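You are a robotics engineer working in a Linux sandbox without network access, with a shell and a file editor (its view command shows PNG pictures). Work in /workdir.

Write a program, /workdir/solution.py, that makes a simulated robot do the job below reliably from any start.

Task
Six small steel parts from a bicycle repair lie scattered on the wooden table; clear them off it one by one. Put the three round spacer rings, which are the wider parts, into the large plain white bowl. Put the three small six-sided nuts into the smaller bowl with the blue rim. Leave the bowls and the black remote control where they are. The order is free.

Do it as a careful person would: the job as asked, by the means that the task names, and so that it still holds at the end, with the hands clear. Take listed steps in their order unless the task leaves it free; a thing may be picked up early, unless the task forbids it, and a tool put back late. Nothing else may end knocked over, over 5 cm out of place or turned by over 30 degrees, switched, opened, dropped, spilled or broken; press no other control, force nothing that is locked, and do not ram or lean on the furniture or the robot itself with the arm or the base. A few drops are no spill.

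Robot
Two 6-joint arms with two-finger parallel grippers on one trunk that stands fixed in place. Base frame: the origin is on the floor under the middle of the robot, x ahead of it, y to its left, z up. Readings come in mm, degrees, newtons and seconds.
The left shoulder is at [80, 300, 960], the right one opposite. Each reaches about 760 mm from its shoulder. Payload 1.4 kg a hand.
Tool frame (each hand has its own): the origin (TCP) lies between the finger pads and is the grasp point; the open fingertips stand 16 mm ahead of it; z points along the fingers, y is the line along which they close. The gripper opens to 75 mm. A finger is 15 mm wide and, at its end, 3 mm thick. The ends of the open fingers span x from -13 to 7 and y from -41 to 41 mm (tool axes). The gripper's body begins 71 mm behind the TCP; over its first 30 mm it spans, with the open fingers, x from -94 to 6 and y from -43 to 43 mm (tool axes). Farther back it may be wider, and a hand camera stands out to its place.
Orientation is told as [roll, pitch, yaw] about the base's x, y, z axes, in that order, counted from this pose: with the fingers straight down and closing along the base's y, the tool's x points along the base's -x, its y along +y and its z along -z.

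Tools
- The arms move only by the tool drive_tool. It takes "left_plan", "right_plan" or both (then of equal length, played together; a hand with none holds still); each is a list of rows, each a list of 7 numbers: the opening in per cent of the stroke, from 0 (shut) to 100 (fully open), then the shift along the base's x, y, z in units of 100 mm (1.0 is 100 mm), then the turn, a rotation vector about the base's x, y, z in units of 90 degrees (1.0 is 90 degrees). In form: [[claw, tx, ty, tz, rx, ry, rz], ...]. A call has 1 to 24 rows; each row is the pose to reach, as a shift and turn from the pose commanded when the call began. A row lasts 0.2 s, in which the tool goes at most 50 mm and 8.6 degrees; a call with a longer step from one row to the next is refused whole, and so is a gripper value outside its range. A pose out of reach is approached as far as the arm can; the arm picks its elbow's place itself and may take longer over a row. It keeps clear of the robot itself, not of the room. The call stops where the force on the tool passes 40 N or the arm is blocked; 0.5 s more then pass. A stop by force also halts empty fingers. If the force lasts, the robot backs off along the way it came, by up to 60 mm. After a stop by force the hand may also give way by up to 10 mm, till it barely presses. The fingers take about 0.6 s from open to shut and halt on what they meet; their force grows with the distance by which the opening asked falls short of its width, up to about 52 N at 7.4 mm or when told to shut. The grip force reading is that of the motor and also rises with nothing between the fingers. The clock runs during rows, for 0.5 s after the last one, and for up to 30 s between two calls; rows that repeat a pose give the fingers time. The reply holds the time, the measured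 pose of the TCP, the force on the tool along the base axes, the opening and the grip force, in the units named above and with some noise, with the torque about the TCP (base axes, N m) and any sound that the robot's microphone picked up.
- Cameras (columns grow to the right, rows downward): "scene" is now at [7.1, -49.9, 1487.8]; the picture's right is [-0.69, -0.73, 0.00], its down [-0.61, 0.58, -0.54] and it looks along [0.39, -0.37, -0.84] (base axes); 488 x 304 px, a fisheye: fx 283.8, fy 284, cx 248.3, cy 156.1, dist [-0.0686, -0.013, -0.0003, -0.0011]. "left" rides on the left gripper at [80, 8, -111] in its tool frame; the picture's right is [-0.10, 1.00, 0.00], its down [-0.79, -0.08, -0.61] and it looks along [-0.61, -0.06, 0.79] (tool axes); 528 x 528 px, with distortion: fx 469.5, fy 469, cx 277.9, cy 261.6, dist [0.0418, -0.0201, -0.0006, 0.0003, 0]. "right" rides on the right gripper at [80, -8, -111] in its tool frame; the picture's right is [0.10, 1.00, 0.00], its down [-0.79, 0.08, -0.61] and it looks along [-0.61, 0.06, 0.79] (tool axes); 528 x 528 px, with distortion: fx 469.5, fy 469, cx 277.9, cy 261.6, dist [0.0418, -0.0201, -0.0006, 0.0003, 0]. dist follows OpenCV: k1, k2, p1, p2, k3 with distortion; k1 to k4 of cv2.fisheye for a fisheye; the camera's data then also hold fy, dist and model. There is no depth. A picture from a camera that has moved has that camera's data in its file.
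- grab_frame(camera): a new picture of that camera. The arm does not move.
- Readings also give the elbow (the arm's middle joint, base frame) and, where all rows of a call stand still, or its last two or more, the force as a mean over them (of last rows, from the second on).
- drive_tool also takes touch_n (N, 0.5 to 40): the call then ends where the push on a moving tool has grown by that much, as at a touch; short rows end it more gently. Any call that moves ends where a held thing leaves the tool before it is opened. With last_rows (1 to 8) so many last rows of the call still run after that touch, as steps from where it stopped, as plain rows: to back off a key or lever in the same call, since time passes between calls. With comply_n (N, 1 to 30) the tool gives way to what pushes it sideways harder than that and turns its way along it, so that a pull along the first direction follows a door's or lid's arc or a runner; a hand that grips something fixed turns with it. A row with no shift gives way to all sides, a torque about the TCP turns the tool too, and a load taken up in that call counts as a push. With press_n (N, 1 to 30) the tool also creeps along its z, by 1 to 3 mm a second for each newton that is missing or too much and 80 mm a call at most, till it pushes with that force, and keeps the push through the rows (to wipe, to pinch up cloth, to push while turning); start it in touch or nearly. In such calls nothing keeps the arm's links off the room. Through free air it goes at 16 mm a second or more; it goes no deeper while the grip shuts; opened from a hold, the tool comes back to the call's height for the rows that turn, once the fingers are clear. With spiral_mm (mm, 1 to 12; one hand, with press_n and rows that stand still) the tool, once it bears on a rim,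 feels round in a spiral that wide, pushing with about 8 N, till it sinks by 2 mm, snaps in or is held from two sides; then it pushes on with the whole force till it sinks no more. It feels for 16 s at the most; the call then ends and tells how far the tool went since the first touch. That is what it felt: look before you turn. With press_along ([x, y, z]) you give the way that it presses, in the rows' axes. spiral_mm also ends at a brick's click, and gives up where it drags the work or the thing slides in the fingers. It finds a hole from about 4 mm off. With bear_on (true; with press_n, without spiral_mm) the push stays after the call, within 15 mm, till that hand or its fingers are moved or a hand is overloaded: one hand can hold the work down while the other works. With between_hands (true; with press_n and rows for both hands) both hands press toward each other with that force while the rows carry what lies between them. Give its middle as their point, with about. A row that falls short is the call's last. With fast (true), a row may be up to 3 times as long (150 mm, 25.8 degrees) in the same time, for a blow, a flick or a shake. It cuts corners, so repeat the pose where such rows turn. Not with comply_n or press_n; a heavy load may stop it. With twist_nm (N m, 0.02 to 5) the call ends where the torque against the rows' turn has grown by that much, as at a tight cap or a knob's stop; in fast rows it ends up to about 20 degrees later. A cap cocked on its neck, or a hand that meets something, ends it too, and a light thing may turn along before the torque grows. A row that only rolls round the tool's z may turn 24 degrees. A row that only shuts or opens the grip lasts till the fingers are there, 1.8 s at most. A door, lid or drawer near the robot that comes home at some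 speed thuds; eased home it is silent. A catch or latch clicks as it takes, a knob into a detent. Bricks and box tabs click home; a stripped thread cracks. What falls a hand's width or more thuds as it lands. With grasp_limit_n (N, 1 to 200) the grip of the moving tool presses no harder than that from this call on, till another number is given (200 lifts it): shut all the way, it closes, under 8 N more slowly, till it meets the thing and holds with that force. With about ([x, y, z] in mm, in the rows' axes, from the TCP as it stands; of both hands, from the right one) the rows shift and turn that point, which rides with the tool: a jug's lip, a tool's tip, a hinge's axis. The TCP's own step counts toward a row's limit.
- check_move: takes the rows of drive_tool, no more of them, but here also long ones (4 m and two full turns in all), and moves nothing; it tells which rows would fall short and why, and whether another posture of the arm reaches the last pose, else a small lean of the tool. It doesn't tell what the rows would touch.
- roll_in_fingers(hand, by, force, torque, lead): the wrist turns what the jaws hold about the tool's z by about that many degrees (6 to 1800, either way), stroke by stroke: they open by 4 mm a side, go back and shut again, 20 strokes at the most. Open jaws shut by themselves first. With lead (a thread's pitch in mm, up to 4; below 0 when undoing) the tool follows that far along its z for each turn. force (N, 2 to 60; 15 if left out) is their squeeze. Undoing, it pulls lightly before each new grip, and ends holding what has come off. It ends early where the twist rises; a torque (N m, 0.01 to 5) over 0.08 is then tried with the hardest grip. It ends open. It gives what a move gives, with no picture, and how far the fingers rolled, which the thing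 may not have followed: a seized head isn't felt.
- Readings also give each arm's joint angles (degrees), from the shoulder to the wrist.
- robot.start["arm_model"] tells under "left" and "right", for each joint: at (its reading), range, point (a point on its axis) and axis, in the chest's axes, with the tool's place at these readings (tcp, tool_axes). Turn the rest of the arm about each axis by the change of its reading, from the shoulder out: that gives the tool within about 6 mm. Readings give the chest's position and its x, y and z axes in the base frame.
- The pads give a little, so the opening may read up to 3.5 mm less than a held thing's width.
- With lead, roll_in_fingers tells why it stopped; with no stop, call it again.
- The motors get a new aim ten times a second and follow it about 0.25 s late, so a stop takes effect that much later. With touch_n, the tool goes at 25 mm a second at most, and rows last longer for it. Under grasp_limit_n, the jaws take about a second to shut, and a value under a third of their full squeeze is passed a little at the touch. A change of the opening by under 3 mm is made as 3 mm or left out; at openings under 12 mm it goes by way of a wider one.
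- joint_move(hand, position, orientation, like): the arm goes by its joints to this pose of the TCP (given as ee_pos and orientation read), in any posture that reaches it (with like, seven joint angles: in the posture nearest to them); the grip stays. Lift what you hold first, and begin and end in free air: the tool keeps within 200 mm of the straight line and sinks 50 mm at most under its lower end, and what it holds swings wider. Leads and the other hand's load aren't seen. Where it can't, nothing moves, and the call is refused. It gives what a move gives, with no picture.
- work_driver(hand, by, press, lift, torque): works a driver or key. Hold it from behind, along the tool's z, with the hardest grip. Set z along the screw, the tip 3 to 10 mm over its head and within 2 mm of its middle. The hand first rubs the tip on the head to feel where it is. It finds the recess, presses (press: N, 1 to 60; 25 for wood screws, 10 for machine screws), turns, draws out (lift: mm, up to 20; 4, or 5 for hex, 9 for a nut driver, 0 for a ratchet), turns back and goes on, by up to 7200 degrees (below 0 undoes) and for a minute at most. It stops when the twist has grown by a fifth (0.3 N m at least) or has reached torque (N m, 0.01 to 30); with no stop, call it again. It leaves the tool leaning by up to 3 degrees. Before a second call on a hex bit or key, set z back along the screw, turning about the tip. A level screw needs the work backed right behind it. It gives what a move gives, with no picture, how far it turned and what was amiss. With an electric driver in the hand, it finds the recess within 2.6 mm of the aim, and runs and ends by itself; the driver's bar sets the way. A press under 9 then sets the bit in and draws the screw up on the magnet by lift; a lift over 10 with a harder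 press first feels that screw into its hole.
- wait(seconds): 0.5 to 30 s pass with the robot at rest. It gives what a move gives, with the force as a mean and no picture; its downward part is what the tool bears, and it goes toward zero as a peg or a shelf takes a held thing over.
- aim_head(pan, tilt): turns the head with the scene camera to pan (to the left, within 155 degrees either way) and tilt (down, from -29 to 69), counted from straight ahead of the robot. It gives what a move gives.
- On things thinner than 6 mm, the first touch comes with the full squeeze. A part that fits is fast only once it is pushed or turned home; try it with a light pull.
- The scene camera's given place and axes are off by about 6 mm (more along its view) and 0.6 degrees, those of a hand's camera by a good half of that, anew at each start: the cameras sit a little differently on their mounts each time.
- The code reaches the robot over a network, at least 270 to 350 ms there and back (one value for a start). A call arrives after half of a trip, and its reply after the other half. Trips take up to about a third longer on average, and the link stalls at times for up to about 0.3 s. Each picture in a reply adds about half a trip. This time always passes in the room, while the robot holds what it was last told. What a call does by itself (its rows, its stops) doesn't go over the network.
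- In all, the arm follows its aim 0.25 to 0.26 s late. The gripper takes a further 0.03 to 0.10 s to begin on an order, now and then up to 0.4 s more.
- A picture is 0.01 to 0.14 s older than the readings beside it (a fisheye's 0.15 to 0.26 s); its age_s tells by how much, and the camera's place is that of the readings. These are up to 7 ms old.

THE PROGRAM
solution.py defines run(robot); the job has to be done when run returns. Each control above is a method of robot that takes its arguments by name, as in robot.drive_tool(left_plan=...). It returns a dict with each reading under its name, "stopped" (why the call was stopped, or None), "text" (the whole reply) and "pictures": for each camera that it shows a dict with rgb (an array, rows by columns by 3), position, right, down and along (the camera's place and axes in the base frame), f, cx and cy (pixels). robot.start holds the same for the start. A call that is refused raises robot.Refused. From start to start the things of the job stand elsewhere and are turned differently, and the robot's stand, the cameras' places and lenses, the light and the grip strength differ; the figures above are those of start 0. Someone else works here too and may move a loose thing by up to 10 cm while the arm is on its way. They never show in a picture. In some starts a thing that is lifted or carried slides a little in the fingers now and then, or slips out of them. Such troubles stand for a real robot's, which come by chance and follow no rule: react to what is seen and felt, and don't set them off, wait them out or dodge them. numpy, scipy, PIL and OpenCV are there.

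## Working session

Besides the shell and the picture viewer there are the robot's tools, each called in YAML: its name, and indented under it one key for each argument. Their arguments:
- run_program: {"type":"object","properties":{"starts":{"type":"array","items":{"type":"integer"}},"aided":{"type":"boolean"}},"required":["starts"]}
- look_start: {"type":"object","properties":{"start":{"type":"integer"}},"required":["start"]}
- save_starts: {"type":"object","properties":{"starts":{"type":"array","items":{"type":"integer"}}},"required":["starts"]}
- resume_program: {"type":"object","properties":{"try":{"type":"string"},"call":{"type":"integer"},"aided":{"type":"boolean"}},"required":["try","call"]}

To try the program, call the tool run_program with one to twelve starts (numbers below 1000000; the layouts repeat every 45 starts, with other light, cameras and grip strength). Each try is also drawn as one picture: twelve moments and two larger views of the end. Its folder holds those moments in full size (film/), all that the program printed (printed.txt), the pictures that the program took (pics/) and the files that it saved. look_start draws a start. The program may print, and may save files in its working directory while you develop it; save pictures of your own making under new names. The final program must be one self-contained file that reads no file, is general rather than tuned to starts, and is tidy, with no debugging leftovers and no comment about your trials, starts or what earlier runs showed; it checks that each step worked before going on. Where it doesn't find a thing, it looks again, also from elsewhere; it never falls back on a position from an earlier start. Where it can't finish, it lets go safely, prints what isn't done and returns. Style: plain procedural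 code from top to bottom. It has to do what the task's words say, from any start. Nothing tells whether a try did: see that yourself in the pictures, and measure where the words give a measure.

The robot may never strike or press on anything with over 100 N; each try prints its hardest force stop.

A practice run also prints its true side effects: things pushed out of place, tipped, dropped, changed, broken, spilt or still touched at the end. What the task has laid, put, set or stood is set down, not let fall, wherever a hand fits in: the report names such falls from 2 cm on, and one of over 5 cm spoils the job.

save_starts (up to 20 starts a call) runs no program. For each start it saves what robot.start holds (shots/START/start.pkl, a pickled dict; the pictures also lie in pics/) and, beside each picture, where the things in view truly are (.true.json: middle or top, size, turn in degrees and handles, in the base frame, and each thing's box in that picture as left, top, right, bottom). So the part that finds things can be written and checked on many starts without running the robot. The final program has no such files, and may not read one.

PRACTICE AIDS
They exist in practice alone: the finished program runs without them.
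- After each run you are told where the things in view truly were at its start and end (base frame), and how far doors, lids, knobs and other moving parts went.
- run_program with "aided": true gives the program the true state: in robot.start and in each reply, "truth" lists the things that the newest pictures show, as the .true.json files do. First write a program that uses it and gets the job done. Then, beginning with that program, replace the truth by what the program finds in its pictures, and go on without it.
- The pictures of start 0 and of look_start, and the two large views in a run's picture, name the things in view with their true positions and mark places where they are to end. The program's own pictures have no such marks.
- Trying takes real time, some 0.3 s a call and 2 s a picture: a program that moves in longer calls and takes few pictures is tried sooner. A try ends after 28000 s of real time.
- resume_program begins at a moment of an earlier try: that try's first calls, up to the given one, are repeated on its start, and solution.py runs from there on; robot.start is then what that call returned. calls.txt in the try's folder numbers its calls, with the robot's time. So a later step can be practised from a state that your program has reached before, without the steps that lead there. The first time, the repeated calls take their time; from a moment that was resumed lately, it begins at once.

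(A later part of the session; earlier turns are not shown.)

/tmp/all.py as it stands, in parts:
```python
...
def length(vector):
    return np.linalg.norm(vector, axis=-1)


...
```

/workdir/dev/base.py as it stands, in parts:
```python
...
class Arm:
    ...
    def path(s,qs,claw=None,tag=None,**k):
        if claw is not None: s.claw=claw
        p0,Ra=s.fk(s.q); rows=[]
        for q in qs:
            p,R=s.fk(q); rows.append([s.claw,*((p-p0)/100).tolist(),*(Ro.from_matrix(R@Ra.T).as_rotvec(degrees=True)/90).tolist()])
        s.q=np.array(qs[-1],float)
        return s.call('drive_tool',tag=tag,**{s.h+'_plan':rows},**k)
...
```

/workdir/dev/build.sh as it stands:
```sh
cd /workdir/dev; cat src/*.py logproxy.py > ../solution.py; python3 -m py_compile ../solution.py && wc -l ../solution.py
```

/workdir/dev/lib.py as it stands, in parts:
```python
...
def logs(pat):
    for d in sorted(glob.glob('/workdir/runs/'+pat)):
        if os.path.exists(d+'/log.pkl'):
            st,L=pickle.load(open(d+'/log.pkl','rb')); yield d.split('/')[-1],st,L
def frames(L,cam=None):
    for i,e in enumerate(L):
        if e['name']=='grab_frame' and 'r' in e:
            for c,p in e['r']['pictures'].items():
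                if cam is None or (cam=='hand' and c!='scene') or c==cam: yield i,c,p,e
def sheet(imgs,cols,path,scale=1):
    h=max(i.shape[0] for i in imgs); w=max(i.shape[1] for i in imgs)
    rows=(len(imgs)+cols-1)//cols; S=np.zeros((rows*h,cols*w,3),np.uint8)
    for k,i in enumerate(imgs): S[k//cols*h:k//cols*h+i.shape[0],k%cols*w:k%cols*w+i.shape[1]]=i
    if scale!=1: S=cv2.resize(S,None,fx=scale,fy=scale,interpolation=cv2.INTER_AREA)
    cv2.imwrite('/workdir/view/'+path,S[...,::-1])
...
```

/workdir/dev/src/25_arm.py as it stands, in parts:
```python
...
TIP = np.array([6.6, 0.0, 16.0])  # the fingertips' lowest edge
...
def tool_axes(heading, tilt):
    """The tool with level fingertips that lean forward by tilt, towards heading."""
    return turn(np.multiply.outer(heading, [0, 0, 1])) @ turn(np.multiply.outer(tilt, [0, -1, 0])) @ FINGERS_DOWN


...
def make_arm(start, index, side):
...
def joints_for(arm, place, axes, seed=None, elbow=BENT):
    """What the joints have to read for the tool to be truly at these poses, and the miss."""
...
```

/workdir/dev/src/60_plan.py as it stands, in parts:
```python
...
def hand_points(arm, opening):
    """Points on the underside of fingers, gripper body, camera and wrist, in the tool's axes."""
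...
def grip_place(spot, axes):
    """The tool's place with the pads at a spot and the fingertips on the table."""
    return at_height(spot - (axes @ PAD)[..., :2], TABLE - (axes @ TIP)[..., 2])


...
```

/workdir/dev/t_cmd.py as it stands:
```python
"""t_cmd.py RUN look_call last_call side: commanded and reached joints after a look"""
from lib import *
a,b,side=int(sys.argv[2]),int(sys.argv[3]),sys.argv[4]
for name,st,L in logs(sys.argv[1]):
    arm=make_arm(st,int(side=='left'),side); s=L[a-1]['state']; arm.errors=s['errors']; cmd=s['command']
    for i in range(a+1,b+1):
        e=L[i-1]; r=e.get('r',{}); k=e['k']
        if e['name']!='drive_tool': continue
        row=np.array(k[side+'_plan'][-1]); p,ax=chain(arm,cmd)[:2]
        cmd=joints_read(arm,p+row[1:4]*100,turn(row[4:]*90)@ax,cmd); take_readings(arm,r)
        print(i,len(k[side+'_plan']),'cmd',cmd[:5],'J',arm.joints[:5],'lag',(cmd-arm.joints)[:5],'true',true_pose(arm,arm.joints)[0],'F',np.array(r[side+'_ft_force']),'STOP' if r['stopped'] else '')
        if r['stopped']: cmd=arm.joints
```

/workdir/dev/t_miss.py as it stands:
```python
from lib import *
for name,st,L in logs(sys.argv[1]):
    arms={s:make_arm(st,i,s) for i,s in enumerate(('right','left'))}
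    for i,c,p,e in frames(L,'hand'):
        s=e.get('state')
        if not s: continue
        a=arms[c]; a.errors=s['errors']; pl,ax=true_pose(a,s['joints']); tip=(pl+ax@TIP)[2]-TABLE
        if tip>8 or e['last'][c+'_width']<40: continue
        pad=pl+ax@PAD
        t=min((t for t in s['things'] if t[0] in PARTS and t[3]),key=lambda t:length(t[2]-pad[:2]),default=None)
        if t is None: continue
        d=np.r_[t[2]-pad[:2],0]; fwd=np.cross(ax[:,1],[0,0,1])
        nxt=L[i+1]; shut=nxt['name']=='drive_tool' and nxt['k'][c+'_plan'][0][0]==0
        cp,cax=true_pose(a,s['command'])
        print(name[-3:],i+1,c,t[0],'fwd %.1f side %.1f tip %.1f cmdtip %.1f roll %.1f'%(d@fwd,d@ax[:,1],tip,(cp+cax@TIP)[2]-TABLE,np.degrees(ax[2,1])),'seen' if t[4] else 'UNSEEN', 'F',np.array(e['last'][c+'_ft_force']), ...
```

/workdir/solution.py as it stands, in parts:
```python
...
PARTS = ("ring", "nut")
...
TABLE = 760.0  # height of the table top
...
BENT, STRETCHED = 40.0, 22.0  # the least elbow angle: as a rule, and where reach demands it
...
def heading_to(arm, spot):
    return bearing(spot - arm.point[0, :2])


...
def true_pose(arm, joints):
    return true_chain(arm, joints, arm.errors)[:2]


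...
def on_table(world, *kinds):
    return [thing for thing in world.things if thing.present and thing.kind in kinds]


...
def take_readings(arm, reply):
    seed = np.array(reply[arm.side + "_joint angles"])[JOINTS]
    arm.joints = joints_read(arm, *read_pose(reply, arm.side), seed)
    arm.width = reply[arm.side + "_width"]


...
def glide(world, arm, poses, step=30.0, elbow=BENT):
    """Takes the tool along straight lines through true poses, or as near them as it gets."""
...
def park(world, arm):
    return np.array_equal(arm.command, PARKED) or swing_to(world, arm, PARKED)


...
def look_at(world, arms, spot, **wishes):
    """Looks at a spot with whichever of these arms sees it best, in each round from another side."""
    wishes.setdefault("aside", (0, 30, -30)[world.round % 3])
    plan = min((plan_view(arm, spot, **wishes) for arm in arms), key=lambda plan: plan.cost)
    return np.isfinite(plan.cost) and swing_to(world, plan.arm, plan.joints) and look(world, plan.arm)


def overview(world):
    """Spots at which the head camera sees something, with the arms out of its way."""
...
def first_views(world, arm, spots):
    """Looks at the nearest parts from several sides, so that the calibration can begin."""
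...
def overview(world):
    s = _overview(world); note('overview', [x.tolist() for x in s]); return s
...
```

```bash
cd /workdir; sed -n 1,200p runs/022_start318/notes.txt | cut -c1-190 | grep -vE "^ *[0-9]+ look (left|right) seen \[[^]]*\]$"; grep -E "FAILED|STOPPED|REFUSED|SWEEP|NO ARM" runs/022_*/notes.txt | cut -c1-150; cd dev; export OMP_NUM_THREADS=1 OPENBLAS_NUM_THREADS=1; python3 t_miss.py 022_start318; python3 t_rel.py 40 "022_*"
```

```text
   5 overview [[520.0, -290.0], [520.0, -40.0], [536.0, -98.0], [590.0, 118.0], [650.0, -196.0], [660.0, 12.0], [716.0, -354.0], [816.0, -134.0]]
   8 look right seen ['n0', 'n1', 'n2'] NEW n0 [ 509.9 -290.1] NEW n1 [ 706.1 -364.6] NEW n2 [ 645.1 -202.6]
  11 look right seen ['n0', 'n1', 'n2', 'r3'] NEW r3 [ 512.2 -106.8]
  18 look left seen ['r4', 'r5', 'r6'] NEW r4 [ 508.7 -115.6] NEW r5 [495.6 -54.5] NEW r6 [570.   95.8]
  27 look left seen ['b7', 'w8'] NEW b7 [ 789.4 -150.4] NEW w8 [680.9  34.9]
  50 pick right nut 0 [ 492.9 -289.4] OK present True width 20.9 elbow 86.0 cost 4.1 open 46.0 head 21 tilt 10
  63 release OK 46.8 head 12 tilt 66 [ 778.9 -142.   811.5]
  80 pick right nut 2 [ 622.4 -200.3] OK present True width 21.1 elbow 49.5 cost 8.7 open 46.0 head -5 tilt 25
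  91 release OK 45.9 head 12 tilt 68 [ 778.3 -142.5  812.1]
 101 look right seen ['n9'] NEW n9 [ 775.2 -357.9]
 108 pick right nut 1 [ 686.  -357.4] FAILED present True width 0.0 elbow 52.5
 115 overview [[520.0, -40.0], [536.0, -98.0], [590.0, 118.0], [660.0, 12.0], [800.0, -354.0], [816.0, -132.0]]
 128 NO ARM nut 9 [ 777.5 -359.4]
 136 overview [[520.0, -40.0], [536.0, -98.0], [590.0, 118.0], [660.0, 14.0], [800.0, -354.0], [816.0, -132.0]]
 152 look left seen ['r4', 'r5'] GONE r3
 165 pick left ring 5 [484.5 -48.6] OK present True width 28.7 elbow 53.6 cost 4.0 open 58.0 head -39 tilt 20
 180 release OK 28.6 head -8 tilt 50 [688.3  42.8 797. ]
 197 pick left ring 4 [ 499.4 -106.1] OK present True width 32.1 elbow 50.9 cost 9.0 open 58.0 head -43 tilt 30
 208 release OK 33.8 head -22 tilt 48 [675.3  45.7 803.6]
 225 pick left ring 6 [553.7 103.5] OK present True width 32.9 elbow 51.2 cost 2.1 open 58.0 head -27 tilt 15
 236 release OK 36.0 head -38 tilt 56 [690.2  32.3 802.7]
 241 look right seen ['n9'] GONE n1
 245 overview [[646.0, 50.0], [724.0, 36.0], [800.0, -354.0], [816.0, -132.0]]
 258 NO ARM nut 9 [ 772.2 -358.7]
 266 overview [[646.0, 52.0], [724.0, 36.0], [800.0, -354.0], [816.0, -132.0]]
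 279 NO ARM nut 9 [ 773.6 -359.4]
 287 overview [[646.0, 52.0], [724.0, 38.0], [800.0, -354.0], [816.0, -132.0]]
 301 cpu 89.3
runs/022_start205/notes.txt:  43 NO ARM nut 0 [587.7 -19. ]
runs/022_start318/notes.txt: 108 pick right nut 1 [ 686.  -357.4] FAILED present True width 0.0 elbow 52.5
runs/022_start318/notes.txt: 128 NO ARM nut 9 [ 777.5 -359.4]
runs/022_start318/notes.txt: 258 NO ARM nut 9 [ 772.2 -358.7]
runs/022_start318/notes.txt: 279 NO ARM nut 9 [ 773.6 -359.4]
runs/022_start340/notes.txt: 149 pick left ring 5 [633.8 112.1] FAILED present False width 59.5 elbow 54.1
runs/022_start392/notes.txt:  74 pick right nut 0 [ 572.4 -312.9] FAILED present False width 45.0 elbow 58.9
runs/022_start424/notes.txt:  65 STOPPED wait stopped (right hand): the force on the tool passed its limit at 40 N (the readings are from after the st
318 49 right nut fwd 0.3 side 0.3 tip 1.4 cmdtip -10.2 roll -0.2 seen F [-0.5 -0.5  3.8] SHUT 20.9
318 79 right nut fwd -0.1 side -0.4 tip -0.0 cmdtip -12.4 roll 0.1 seen F [-3.  -0.4  2.7] SHUT 21.1
318 107 right nut fwd -0.6 side -0.3 tip 0.7 cmdtip -11.3 roll -0.1 UNSEEN F [-2.6  0.7  2.2] SHUT 0.0
318 164 left ring fwd 0.4 side 0.5 tip 1.4 cmdtip -14.3 roll -0.0 seen F [-2.3  1.7  3.7] SHUT 28.7
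318 196 left ring fwd 0.1 side 0.3 tip 0.9 cmdtip -15.8 roll -0.0 seen F [ 3.5 -1.1  3.3] SHUT 32.1
318 224 left ring fwd 0.5 side -0.7 tip 0.2 cmdtip -10.4 roll 0.0 seen F [-7.2  2.5  2.3] SHUT 32.9
elbow 25 205 OK over 45.2 tilt 68: 8/2 w8/2 -3/1 w-3/1 -3/1 w-3/1 0/1 w0/1 O-2/1
elbow 26 340 OK over 45.2 tilt 68: 8/2 w8/2 2/1 w2/1 O0/1
elbow 27 205 OK over 45.3 tilt 68: 8/1 w8/1 2/1 w-0/0 O1/1
elbow 27 205 OK over 55.8 tilt 68: 5/1 w5/1 2/1 w2/1 O3/1
elbow 27 375 OK over 50.4 tilt 62: 5/1 w6/1 2/2 w2/2 O9/5
elbow 27 318 OK over 46.8 tilt 66: 11/3 w12/3 1/2 w2/2 2/3 w1/2 O10/5
elbow 28 424 OK over 42.0 tilt 64: 32/10 w-10/4! 5/2 w6/2 10/1 w12/2 1/0 w1/0 O8/3
elbow 28 340 OK over 45.3 tilt 68: 8/2 w8/3 -1/1 w-1/1 O-1/1
elbow 28 205 OK over 45.3 tilt 68: 8/3 w8/3 -0/1 w-0/1 O2/1
elbow 28 205 OK over 55.1 tilt 68: 4/2 w4/2 3/1 w3/1 O3/1
elbow 30 205 OK over 54.7 tilt 68: 7/1 w7/1 5/1 w5/1 -0/0 w-1/0 O-1/0
elbow 30 340 OK over 55.1 tilt 68: 6/1 w6/1 2/0 w2/0 O1/0
elbow 30 424 OK over 42.8 tilt 66: 8/1 w8/1 2/1 w2/1 O0/1
elbow 31 340 OK over 45.9 tilt 68: 7/2 w6/2 -1/1 w-1/1 O-1/1
elbow 31 340 OK over 55.8 tilt 68: 9/1 w9/1 -1/1 w-1/1 O-0/1
elbow 32 375 OK over 48.4 tilt 60: 10/2 w13/3 -1/4 w-1/4 -0/2 w-0/2 O1/3
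elbow 32 318 OK over 45.9 tilt 68: 8/2 w7/2 -1/1 w-1/1 O1/2
elbow 32 424 OK over 42.5 tilt 62: 15/4 w11/2 -4/3 w-4/3 -3/1 w-4/1 5/1 w5/1 O2/1
elbow 33 375 OK over 51.2 tilt 64: 6/1 w6/1 1/2 w1/2 O2/3
elbow 33 333 OK over 46.7 tilt 68: 45/4 7/2 w6/3 0/1 w1/1 O-1/1
elbow 34 333 OK over 47.1 tilt 68: 7/2 w7/1 3/1 w-1/1 O-1/1
elbow 36 333 OK over 52.4 tilt 68: 43/3 43/3 7/2 w5/1 3/1 w3/2 -2/1 w-2/0 O-1/1
elbow 36 340 OK over 55.3 tilt 70: 3/3 w4/2 3/1 w3/1 2/0 w1/0 O2/1
elbow 39 318 OK over 28.6 tilt 50: 6/1 w6/1 3/2 w3/2 -6/1 w-6/1 -6/1 w-6/1 O-6/1
```

```bash
cd /workdir/dev; export OMP_NUM_THREADS=1 OPENBLAS_NUM_THREADS=1; cat > /tmp/r.py <<'EOF'
import sys,re; sys.path.insert(0,'/workdir/dev')
from lib import *
name,st,L=next(logs('022_start318')); a=make_arm(st,0,'right')
print('limits',a.limits.tolist()); print(a.point, a.tcp)
for tilt in (48,52,56,60,64):
    ax=tool_axes(0.0,float(tilt)); P=hand_points(a,46); low=((P-TIP)@ax.T)[:,2].min(); out=[]
    for el in (22,15,10,5,0):
        xs=np.arange(700,860,1.0); pl=grip_place(np.c_[xs,np.full(len(xs),-300.)],np.broadcast_to(ax,(len(xs),3,3)))
        j,m=joints_for(a,pl,np.broadcast_to(ax,(len(xs),3,3)),elbow=el); k=np.nonzero(m<0.5)[0].max(); out.append('%d: %d'%(el,xs[k]-80))
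    print('tilt',tilt,'lowest %.1f'%low,out,j[k])
# moves by the other person: a part that is gone and a new one of its kind turning up 25..125 mm away later on
for name,st,L in (x for p in ('01[346]_*','02[12]_*') for x in logs(p)):
    first={};last={};pos={};kind={}
    for i,c,p,e in frames(L,'hand'):
        for k,idx,pl,pres,seen in e.get('state',{}).get('things',[]):
            if seen: first.setdefault(idx,i); last[idx]=i; pos[idx]=pl; kind[idx]=k
    for n in first:
        if first[n]<42: continue
        c=[o for o in first if kind[o]==kind[n] and first[n]-30<last[o]<first[n] and 25<length(pos[o]-pos[n])<125]
        if c:
            o=max(c,key=last.get); R=lambda p:min(length(p-[80,300]),length(p-[80,-300]))
            print(name,kind[n],pos[o],'->',pos[n],'by %.0f'%length(pos[o]-pos[n]),'reach %.0f -> %.0f'%(R(pos[o]),R(pos[n])))
EOF
python3 /tmp/r.py; cat layouts.py | head -20
```

```text
limits [[-146.0, 171.0], [-86.0, 116.0], [4.0, 173.0], [-86.0, 86.0], [4.0, 176.0], [-116.0, 116.0]]
[[  59.9 -300.1  918.9]
 [  78.4 -292.4  959.8]
 [  85.2 -289.6 1223.7]
 [ 315.4 -194.6 1263.5]
 [ 352.3 -179.4 1189.7]
 [ 315.9 -194.2 1154.2]] [ 272.3 -193.1 1023.1]
tilt 48 lowest 0.0 ['22: 672', '15: 672', '10: 673', '5: 673', '0: 673'] [ 0.  88.5 14.7 28.8 90.   0. ]
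tilt 52 lowest 0.0 ['22: 685', '15: 687', '10: 687', '5: 687', '0: 687'] [ 0.  90.2 13.9 23.8 90.   0. ]
tilt 56 lowest -9.0 ['22: 698', '15: 699', '10: 699', '5: 699', '0: 699'] [ 0.  91.4 14.3 18.3 90.   0. ]
tilt 60 lowest -19.3 ['22: 709', '15: 710', '10: 710', '5: 710', '0: 710'] [ 0.  92.2 15.6 12.2 90.   0. ]
tilt 64 lowest -29.5 ['22: 719', '15: 720', '10: 720', '5: 720', '0: 720'] [ 0.  94.5 14.1  7.4 90.   0. ]
013_start15 nut [ 468.5 -298.2] -> [ 438.7 -339.8] by 51 reach 389 -> 361
013_start3 ring [554.3 105.1] -> [501.4  89. ] by 55 reach 513 -> 471
016_start175 nut [ 256.8 -258.5] -> [ 253.8 -316.7] by 58 reach 182 -> 175
016_start177 nut [471.3  -0.7] -> [493.6  44.4] by 50 reach 493 -> 486
021_start162 nut [ 278.3 -135.4] -> [ 240.1 -179.2] by 58 reach 258 -> 201
021_start205 ring [591.2 -28.8] -> [ 617.6 -111.5] by 87 reach 579 -> 570
021_start333 ring [493.  132.4] -> [469.6  46.5] by 89 reach 446 -> 465
021_start340 nut [ 600.1 -115.9] -> [ 564.2 -157.5] by 55 reach 552 -> 505
022_start318 nut [ 685.  -357.4] -> [ 773.5 -359.2] by 89 reach 608 -> 696
022_start340 ring [633.8 112.2] -> [622.9  43.2] by 70 reach 585 -> 601
022_start392 nut [ 572.7 -312.9] -> [ 597.4 -393.3] by 84 reach 493 -> 526
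import json,pickle,glob,numpy as np
for s in list(range(48))+[90,91]:
    th={}
    for c in ('scene','right','left'):
        for t in json.load(open(f'shots/{s}/pics/000_{c}.true.json'))['things']:
            th[(t['name'],tuple(t['centre']))]=t
    d=pickle.load(open(f'shots/{s}/start.pkl','rb'))
    out=[]
    for n in ('cereal bowl','prep bowl','stem spacer','axle nut'):
        out.append(n[:4]+' '+' '.join('(%d,%d)'%t['centre'][:2].__class__(t['centre'][:2])[0:2].__class__(t['centre'][:2]) if 0 else '(%d,%d)'%tuple(t['centre'][:2]) for (m,_),t in th.items() if m==n))
    others=[(t['name'],t['centre']) for t in th.values() if t['name'] not in ('cereal bowl','prep bowl','stem spacer','axle nut')]
    sizes={(t['name'][:4],tuple(t['size']),t['foot_top_z'][0]) for t in th.values()}
    print(s,' | '.join(out),others,d['head pan, tilt'])
    if s<6 or s>44: print('    ',sorted(sizes), d['left_ee_pos'],d['right_ee_pos'])
```

```bash
cd /workdir/dev; export OMP_NUM_THREADS=1 OPENBLAS_NUM_THREADS=1; cat > /tmp/p.py <<'EOF'
import json,numpy as np,glob
P=[];LAY={}
for f in glob.glob('/workdir/shots/*/pics/*.true.json'):
    s=int(f.split('/')[3])%45
    for t in json.load(open(f))['things']:
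        if t['name'] in('stem spacer','axle nut'): LAY.setdefault(s,set()).add(tuple(np.round(t['centre'][:2])))
P=np.array([p for s in LAY for p in LAY[s]]); print(len(LAY),len(P))
R=lambda p:np.minimum(np.hypot(p[...,0]-80,p[...,1]-300),np.hypot(p[...,0]-80,p[...,1]+300))
print(np.sort(R(P))[-25:].round())
g=np.random.default_rng(0); a=g.uniform(0,6.283,(4000,len(P))); d=g.uniform(50,100,a.shape)
r=R(P+np.stack([d*np.cos(a),d*np.sin(a)],-1))
for lim in (685,693,704,715,725,740): print(lim,'%.2f%% of moves'%(100*(r>lim).mean()))
EOF
python3 /tmp/p.py; cat exp1.py | head -30; ls ../runs/022_start318/film | head -20
```

```text
45 261
[553. 554. 556. 558. 560. 560. 560. 561. 564. 568. 573. 574. 575. 578.
 581. 588. 593. 602. 607. 615. 618. 618. 619. 635. 683.]
685 0.54% of moves
693 0.40% of moves
704 0.26% of moves
715 0.17% of moves
725 0.13% of moves
740 0.08% of moves

def run(robot):
    np.set_printoptions(precision=1, suppress=True, linewidth=200, legacy='1.25')
    world = Record(robot=robot, things=[], sightings=[], delivered=[],
                   arms=[make_arm(robot.start, index, side) for index, side in enumerate(("right", "left"))])
    arm = world.arms[1]
    park(world, world.arms[0])
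    A = np.array([24.3,55,32,75.1,93.3,13.7]); B = np.array([49.6,36.8,68.5,78.3,88.5,-0.8]); C = np.array([47.3,58,26,83,88.5,0])
    log = []
    def shots(tag, n):
        for k in range(n):
            p = robot.grab_frame(camera='left')['pictures']['left']; log.append((tag, k, p))
        r = robot.wait(seconds=2); p = robot.grab_frame(camera='left')['pictures']['left']; log.append((tag, 'wait', p))
    swing_to(world, arm, A); swing_to(world, arm, B); shots('A>B', 6)
    swing_to(world, arm, PARKED); swing_to(world, arm, C); shots('P>C', 6)
    swing_to(world, arm, B); shots('C>B', 5)
    glide(world, arm, [chain(arm, C)[:2]]); shots('glide C', 5)
    import pickle; pickle.dump((robot.start, log), open('exp.pkl', 'wb'))
00_0s.png
01_19s.png
02_62s.png
03_89s.png
04_116s.png
05_147s.png
06_211s.png
07_251s.png
08_314s.png
09_387s.png
10_503s.png
11_559s.png
```

View /workdir/runs/022_start318/film.png

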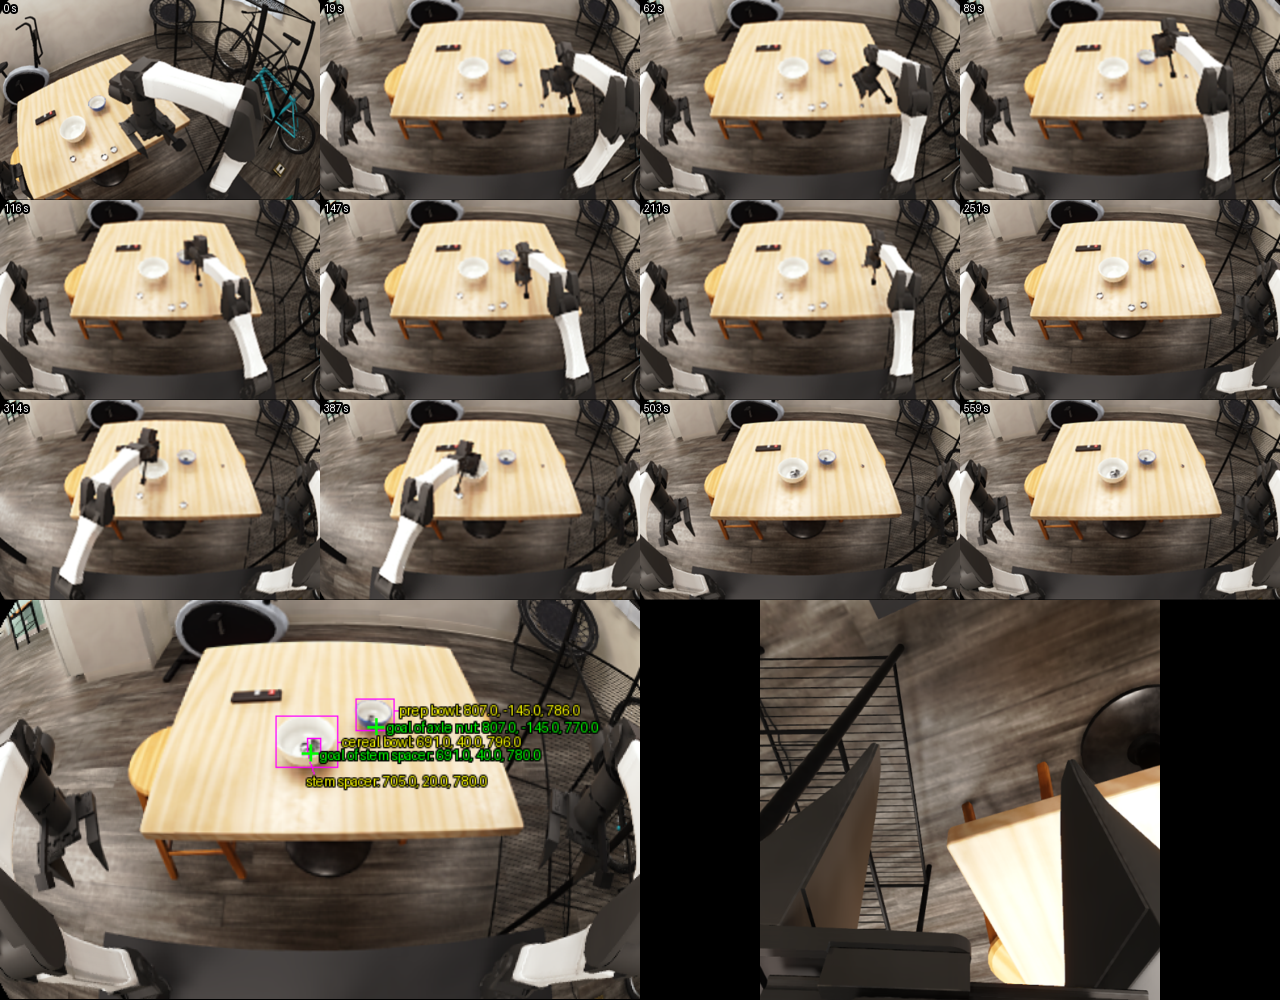

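```bash
cd /workdir/dev; cat > exp2.py <<'EOF'

def run(robot):
    np.set_printoptions(precision=1, suppress=True, linewidth=200, legacy='1.25')
    world = Record(robot=robot, things=[], sightings=[], delivered=[], round=0,
                   arms=[make_arm(robot.start, index, side) for index, side in enumerate(("right", "left"))])
    spots = overview(world)
    arm = world.arms[0]
    first_views(world, arm, spots)
    spot = np.array([715.0, -400.0])
    for part in on_table(world, *PARTS)[:2]:
        look_at(world, [arm], part.place, distance=240)
    look_at(world, [arm], spot)
    arm.opening = 46.0
    for tilt in (46, 50, 52, 54, 56, 58, 60, 63):
        axes = tool_axes(heading_to(arm, spot), float(tilt)); goal = grip_place(spot, axes)
        glide(world, arm, [(goal + [0, 0, 45], axes)], 15, STRETCHED)
        out = []
        for depth in (0, 10, 20):
            glide(world, arm, [(goal - [0, 0, depth], axes)], 4, STRETCHED)
            r = robot.wait(seconds=0.8); take_readings(arm, r)
            place, ax = true_pose(arm, arm.joints)
            out.append('tip %.1f cam %.1f tilt %.1f Fz %.1f' % ((place + ax @ TIP)[2] - TABLE, (place + ax @ arm.camera_place)[2] - TABLE, np.degrees(np.arccos(-ax[2, 2])), r['right_ft_force'][2]))
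        robot.grab_frame(camera='right')
        print(tilt, ' | '.join(out), 'elbow %.0f' % arm.joints[2])
        glide(world, arm, [(goal + [0, 0, 45], axes)], 15, STRETCHED)
    park(world, arm)
EOF
cat src/*.py exp2.py > ../solution.py
```

```text
(no output)
```

run_program:
  starts: [409]
  aided: true

```text
start 409: the program ran to its end; ended at 180 s after 97 calls; force stops 0; side effects: none; picture: runs/023_start409/film.png
truly, at the start (base frame, mm): stem spacer middle [445.0, 349.0, 765.0], turned 153.0 degrees; cereal bowl middle [601.0, 224.0, 796.0], turned 158.0 degrees; stem spacer middle [441.0, 224.0, 765.0], turned 177.0 degrees; stem spacer middle [450.0, 135.0, 765.0], turned -136.0 degrees; axle nut middle [659.0, -85.0, 764.0], turned -67.0 degrees; prep bowl middle [609.0, 38.0, 786.0], turned -107.0 degrees; axle nut middle [473.0, -38.0, 764.0], turned 66.0 degrees; axle nut middle [608.0, -103.0, 764.0], turned 101.0 degrees
truly, at the end (base frame, mm): stem spacer middle [445.0, 349.0, 765.0], turned 153.0 degrees; cereal bowl middle [601.0, 224.0, 796.0], turned 158.0 degrees; stem spacer middle [441.0, 224.0, 765.0], turned 177.0 degrees; stem spacer middle [450.0, 135.0, 765.0], turned -136.0 degrees; prep bowl middle [609.0, 38.0, 786.0], turned -107.0 degrees
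46 tip 9.4 cam 41.4 tilt 46.6 Fz 2.3 | tip -0.4 cam 31.4 tilt 46.7 Fz 1.9 | tip -11.3 cam 20.9 tilt 46.5 Fz 1.7 elbow 48
50 tip 9.9 cam 31.5 tilt 50.7 Fz 2.4 | tip -1.8 cam 20.8 tilt 50.3 Fz 1.7 | tip -10.8 cam 11.1 tilt 50.6 Fz 1.5 elbow 57
52 tip 10.2 cam 26.9 tilt 52.6 Fz 2.9 | tip -3.1 cam 14.4 tilt 52.3 Fz 1.5 | tip -13.2 cam 4.8 tilt 52.1 Fz 2.3 elbow 61
54 tip 4.7 cam 18.3 tilt 53.8 Fz 1.6 | tip -5.2 cam 8.7 tilt 53.7 Fz 2.0 | tip -12.6 cam 0.5 tilt 54.0 Fz 2.1 elbow 64
56 tip 8.7 cam 15.3 tilt 56.6 Fz 3.0 | tip -5.2 cam 3.1 tilt 56.0 Fz 2.6 | tip -12.3 cam -5.1 tilt 56.4 Fz 2.4 elbow 67
58 tip 8.3 cam 10.3 tilt 58.4 Fz 0.8 | tip -2.9 cam -0.1 tilt 58.1 Fz 1.9 | tip -11.3 cam -9.3 tilt 58.4 Fz 2.9 elbow 70
60 tip 6.0 cam 4.1 tilt 59.9 Fz 1.2 | tip -3.2 cam -5.6 tilt 60.1 Fz 2.4 | tip -10.7 cam -14.2 tilt 60.5 Fz 3.3 elbow 72
63 tip 4.4 cam -5.3 tilt 62.9 Fz 1.9 | tip -2.3 cam -12.8 tilt 63.2 Fz 3.2 | tip -9.9 cam -21.4 tilt 63.7 Fz 2.5 elbow 75
```

```bash
cd /workdir/dev; sh build.sh; ls ../runs/023*/pics | tail -20
```

```text
1186 ../solution.py
024_right.json
024_right.png
028_right.json
028_right.png
039_right.json
039_right.png
051_right.json
051_right.png
063_right.json
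063_right.png
075_right.json
075_right.png
087_right.json
087_right.png
098_right.json
098_right.png
109_right.json
109_right.png
119_right.json
119_right.png
```

```bash
cd /workdir/dev; sed -i 's/spot = np.array(\[715.0, -400.0\])/spot = np.array([725.0, -220.0]); print("on table", is_table(world, spot), is_table(world, spot - [150, 60]), is_table(world, np.array([715.0, -400.0])))/' exp2.py; cat src/*.py exp2.py > ../solution.py
```

```text
(no output)
```

run_program:
  starts: [409]
  aided: true

```text
start 409: the program ran to its end; ended at 180 s after 97 calls; force stops 0; side effects: none; picture: runs/024_start409/film.png
truly, at the start (base frame, mm): stem spacer middle [445.0, 349.0, 765.0], turned 153.0 degrees; cereal bowl middle [601.0, 224.0, 796.0], turned 158.0 degrees; stem spacer middle [441.0, 224.0, 765.0], turned 177.0 degrees; stem spacer middle [450.0, 135.0, 765.0], turned -136.0 degrees; axle nut middle [659.0, -85.0, 764.0], turned -67.0 degrees; prep bowl middle [609.0, 38.0, 786.0], turned -107.0 degrees; axle nut middle [473.0, -38.0, 764.0], turned 66.0 degrees; axle nut middle [608.0, -103.0, 764.0], turned 101.0 degrees
truly, at the end (base frame, mm): stem spacer middle [445.0, 349.0, 765.0], turned 153.0 degrees; cereal bowl middle [601.0, 224.0, 796.0], turned 158.0 degrees; stem spacer middle [441.0, 224.0, 765.0], turned 177.0 degrees; stem spacer middle [450.0, 135.0, 765.0], turned -136.0 degrees; prep bowl middle [609.0, 38.0, 786.0], turned -107.0 degrees
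on table True True False
46 tip 10.8 cam 43.0 tilt 46.5 Fz 1.3 | tip 1.3 cam 32.9 tilt 46.7 Fz 3.3 | tip 0.8 cam 28.9 tilt 48.1 Fz 2.8 elbow 42
50 tip 10.1 cam 31.9 tilt 50.7 Fz 2.2 | tip 1.4 cam 22.8 tilt 50.8 Fz 1.9 | tip 1.1 cam 18.2 tilt 52.5 Fz 2.8 elbow 52
52 tip 11.0 cam 27.6 tilt 52.7 Fz 2.8 | tip 1.5 cam 18.1 tilt 52.7 Fz 3.6 | tip 1.3 cam 14.1 tilt 54.2 Fz 2.3 elbow 55
54 tip 4.4 cam 17.9 tilt 53.9 Fz 1.8 | tip 1.4 cam 12.6 tilt 54.8 Fz 3.5 | tip 1.0 cam 8.5 tilt 56.2 Fz 4.2 elbow 59
56 tip 7.7 cam 14.8 tilt 56.4 Fz 1.7 | tip 2.0 cam 8.8 tilt 56.5 Fz 4.9 | tip 0.7 cam 7.8 tilt 56.4 Fz 8.0 elbow 63
58 tip 7.3 cam 10.0 tilt 58.1 Fz 3.9 | tip 6.6 cam 9.1 tilt 58.2 Fz 5.4 | tip 4.7 cam 7.9 tilt 57.9 Fz 10.9 elbow 65
60 tip 13.1 cam 10.6 tilt 60.1 Fz 4.1 | tip 12.0 cam 9.2 tilt 60.2 Fz 8.1 | tip 11.5 cam 8.7 tilt 60.2 Fz 12.6 elbow 68
63 tip 21.9 cam 10.8 tilt 63.5 Fz 9.2 | tip 21.0 cam 10.1 tilt 63.4 Fz 11.3 | tip 19.9 cam 9.1 tilt 63.4 Fz 16.0 elbow 71
```

```bash
cd /workdir/dev; sh build.sh; python3 -c "
from lib import *
F=sorted(glob.glob('/workdir/runs/024*/pics/*_right.png'))[-8:]
sheet([cv2.imread(f)[...,::-1] for f in F],4,'show.png',0.6)"
```

```text
1186 ../solution.py
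```

```bash
cd /workdir/dev; export OMP_NUM_THREADS=1 OPENBLAS_NUM_THREADS=1; head -16 ../runs/022_start205/notes.txt | cut -c1-170; sed -i "s/if e\['name'\]!='drive_tool': continue/if e['name']=='wait': take_readings(arm,r); print(i,'wait',' '*38,'J',arm.joints[:5],'true',true_pose(arm,arm.joints)[0],'F',np.array(r[side+'_ft_force']),r['stopped'])\n        if e['name']!='drive_tool': continue/" t_cmd.py; grep -B3 -A2 STOPPED ../runs/022_start424/notes.txt | cut -c1-400; python3 t_cmd.py 022_start424 61 74 right;  python3 t_over.py 022_start205 8 11 14
```

```text
   5 overview [[582.0, -32.0], [624.0, 106.0], [648.0, -388.0], [648.0, -258.0], [700.0, 192.0], [722.0, 38.0], [782.0, -336.0], [814.0, -214.0], [1026.0, 190.0], [1028.0
   8 look right seen ['n0'] NEW n0 [553.6 -22.2]
  11 look right seen ['r1'] NEW r1 [580.9 -18.9]
  14 look right seen ['r1']
  18 look left seen ['r2', 'r3', 'r4'] NEW r2 [699.3 185.8] NEW r3 [595.9 -31.2] NEW r4 [643.  109.7] GONE r1
  21 look left seen ['r2', 'r3', 'r4']
  24 look left seen ['r2', 'r3', 'r4']
  28 look right seen ['n5', 'n6'] NEW n5 [ 766.2 -303.5] NEW n6 [ 637.3 -361.7]
  31 look right seen ['n5', 'n6', 'b7', 'n8'] NEW b7 [ 818.1 -186.8] NEW n8 [ 635.8 -235.5]
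  35 look left seen ['w9'] NEW w9 [767.1  59.4]
  39 look right seen ['w9']
  43 look left seen ['n5', 'b7']
  43 NO ARM nut 0 [587.7 -19. ]
  47 look right seen ['r3', 'w9'] GONE n0
  51 overview [[582.0, -32.0], [624.0, 106.0], [648.0, -258.0], [650.0, -388.0], [700.0, 192.0], [722.0, 38.0], [782.0, -336.0], [814.0, -216.0], [1078.0, 144.0]]
  54 look right seen ['n5', 'b7', 'n8']
  57 look right seen ['n5']
  58 pick right nut 5 [ 486.7 -119.9] OK present True width 21.0 elbow 76.3 cost 1.8 open 46.0 head 18 tilt 10
  61 look right seen ['b6']
  65 STOPPED wait stopped (right hand): the force on the tool passed its limit at 40 N (the readings are from after the stop); the commanded pose is now the measured one
  73 release OK 42.0 head 17 tilt 64 [764.5 -90.  807.2]
  77 look right seen ['n1', 'n3', 'b6']
62 13 cmd [16.8 73.3 40.  -3.5 88. ] J [16.9 72.6 40.4 -2.6 88.1] lag [-0.1  0.8 -0.4 -0.9 -0. ] true [754.6 -91.9 858.8] F [-11.7  -2.9   1.5] 
63 4 cmd [16.8 73.4 40.  -3.5 88. ] J [16.9 72.5 40.5 -2.8 88.1] lag [-0.1  0.9 -0.5 -0.7 -0.1] true [754.7 -91.9 859.1] F [-8.9 -2.7  0.3] 
64 12 cmd [16.9 86.7 22.   3.4 88.1] J [17.  83.5 24.8 -0.6 88. ] lag [-0.1  3.2 -2.8  4.   0. ] true [773.2 -85.6 839.5] F [-17.   -5.2   4.7] 
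65 wait                                        J [17.  85.3 27.2 -0.2 88. ] true [761.  -89.7 797. ] F [11.3  3.3 -3.6] stopped (right hand): the force on the tool passed its limit at 40 N (the readings are from after the stop); the commanded pose is now the measured one
66 8 cmd [16.8 85.9 22.   3.7 88. ] J [17.  83.4 28.2 -0.  88. ] lag [-0.2  2.6 -6.2  3.8 -0. ] true [762.8 -89.3 812.6] F [-4.3 -0.4 -1.3] 
67 wait                                        J [17.  83.4 28.   0.1 88. ] true [762.9 -89.3 812.9] F [-4.9 -2.  -1.1] None
68 6 cmd [16.7 86.6 22.   2.9 87.9] J [16.9 83.2 28.1 -0.7 87.9] lag [-0.2  3.3 -6.1  3.7 -0.1] true [765.3 -89.6 817.3] F [-11.4  -3.6   1.1] 
69 wait                                        J [16.9 83.2 27.9 -0.8 88.1] true [766.1 -89.2 819.4] F [-11.7  -3.1   1.8] None
70 8 cmd [16.7 87.6 22.   2.  87.9] J [16.9 83.8 29.2 -2.5 87.9] lag [-0.2  3.9 -7.2  4.5 -0.1] true [764.7 -90.1 807.9] F [-6.1 -1.3  1.2] 
71 wait                                        J [16.9 83.8 29.1 -2.4 87.9] true [764.8 -90.2 808.1] F [-5.7 -1.5  0.5] None
72 1 cmd [16.7 87.6 22.   2.  87.9] J [16.9 84.  27.7 -1.8 88.1] lag [-0.2  3.6 -5.7  3.8 -0.2] true [767.  -88.9 814.7] F [1.5 0.8 0.7] 
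73 7 cmd [16.8 73.4 40.  -3.5 88. ] J [16.9 73.4 41.  -4.2 88. ] lag [-0.1 -0.1 -1.   0.7  0.1] true [754.8 -91.8 849.1] F [13.5  4.  -3. ] 
74 4 cmd [16.8 67.6 40.   1.3 88. ] J [17.  67.8 41.7 -0.4 88. ] lag [-0.2 -0.3 -1.7  1.8  0. ] true [752.3 -90.9 899.1] F [13.2  4.1 -3.7] 
8 right cam [ 359.1  -33.3 1010.6] err [ 0.   1.1  0.7  1.1 -0.4 -0.   0.4  0.1  0.   3.3 -0.1  3.  -0.   0.2  0.  -0.   0.  -0.4  0.   0.1]
    ring [ 774.2 -158.6] size 1.41 score 0.82 share 0.43 col False dist 501
    ring [469.6  58.4] size 0.95 score 0.59 share 0.49 col False dist 289
    ring [ 482.2 -130.2] size 1.01 score 0.77 share 0.47 col True dist 296
    ring [690.9  97.8] size 1.07 score 0.62 share 0.47 col True dist 436
    ring [472.5  -2.9] size 1.00 score 0.56 share 0.47 col False dist 277
    nut [556.  -21.7] size 1.04 score 0.93 share 1.00 col True dist 319
    nut [579.6 102.2] size 1.03 score 0.78 share 1.00 col True dist 360
    nut [ 724.9 -277.8] size 0.81 score 0.84 share 0.59 col True dist 506
    nut [476.5  65.4] size 0.96 score 0.65 share 0.71 col False dist 294
    nut [ 800.1 -153. ] size 0.51 score 0.84 share 1.00 col True dist 521
    nut [488.3 -95.7] size 0.96 score 0.59 share 0.72 col False dist 289
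11 right cam [ 445.8 -168.2  996.8] err [ 0.   0.6  0.4  0.7 -0.8 -0.   0.2  0.1  0.   3.6 -0.   2.7 -0.   0.2  0.  -0.   0.  -0.2 -0.   0.1]
    ring [581.1 -18.6] size 0.95 score 1.15 share 1.00 col True dist 311
    ring [609.3 118.1] size 0.94 score 1.18 share 0.46 col True dist 406
    nut [605.  115.2] size 0.92 score 0.96 share 0.34 col True dist 402
    nut [576.3 -20.5] size 1.04 score 0.64 share 1.00 col True dist 308
14 right cam [ 414.6 -129.4  989.3] err [-0.1 -0.   0.1  0.9 -1.   0.9 -0.   0.   0.   3.4 -0.1  3.4 -0.   0.1  0.1 -0.   0.   0.1 -0.   0. ]
    ring [590.1  -8.3] size 0.99 score 1.15 share 1.00 col True dist 313
    ring [622.3 135.8] size 0.93 score 1.07 share 0.38 col True dist 408
    ring [ 870.1 -150.4] size 0.86 score 0.68 share 0.52 col False dist 510
    ring [ 845.3 -150. ] size 1.04 score 0.55 share 0.57 col False dist 488
    ring [667.8 216.4] size 0.91 score 0.82 share 0.34 col False dist 486
    nut [616.4 135.1] size 0.81 score 1.12 share 0.42 col True dist 404
    nut [662.8 214.6] size 0.91 score 0.98 share 0.43 col True dist 482
    nut [584.1  -8.6] size 1.02 score 0.72 share 1.00 col True dist 310
    nut [ 867.7 -150.4] size 0.90 score 0.85 share 0.56 col False dist 508
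    nut [632.3 153.2] size 0.96 score 0.73 share 0.43 col False dist 424
    nut [509.8   1.7] size 1.03 score 0.61 share 1.00 col False dist 281
```

```bash
cd /workdir; ls; ls dev dev/src; wc -l dev/src/*.py; ls runs | tail -20
```

```text
__pycache__
dev
pics
runs
shots
solution.py
start0
view
dev:
005_start0.obs
005_start14.obs
005_start26.obs
010_start25.res
010_start36.res
012_start22.res
012_start25.res
012_start3.res
012_start6.res
an1.py
an2.py
an3.py
base.py
build.sh
cache
cam.py
collect.py
ed.py
exp1.py
exp2.py
inject.py
kin.py
layouts.py
lib.py
logproxy.py
nt.sh
old_scene.py
reach.py
src
src_013
src_016
src_021
t_burn.py
t_cache.py
t_calls.py
t_cmd.py
t_end.py
t_exp1.py
t_far.py
t_find.py
t_gate.py
t_held.py
t_lag.py
t_last.py
t_miss.py
t_model.py
t_moves.py
t_over.py
t_plan.py
t_raw.py
t_rel.py
t_replay.py
t_res.py
t_res2.py
t_res3.py
t_res4.py
t_scene.py
t_show.py
t_tip.py
tips.py
vis.py

dev/src:
10_head.py
20_geom.py
25_arm.py
30_cam.py
40_find.py
42_head.py
45_calib.py
50_move.py
60_plan.py
70_job.py
   31 dev/src/10_head.py
   38 dev/src/20_geom.py
  115 dev/src/25_arm.py
   50 dev/src/30_cam.py
  143 dev/src/40_find.py
   55 dev/src/42_head.py
  159 dev/src/45_calib.py
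  105 dev/src/50_move.py
  155 dev/src/60_plan.py
  256 dev/src/70_job.py
 1107 total
021_start162
021_start183
021_start195
021_start199
021_start205
021_start212
021_start318
021_start333
021_start340
021_start357
022_start205
022_start318
022_start333
022_start340
022_start375
022_start392
022_start409
022_start424
023_start409
024_start409
```

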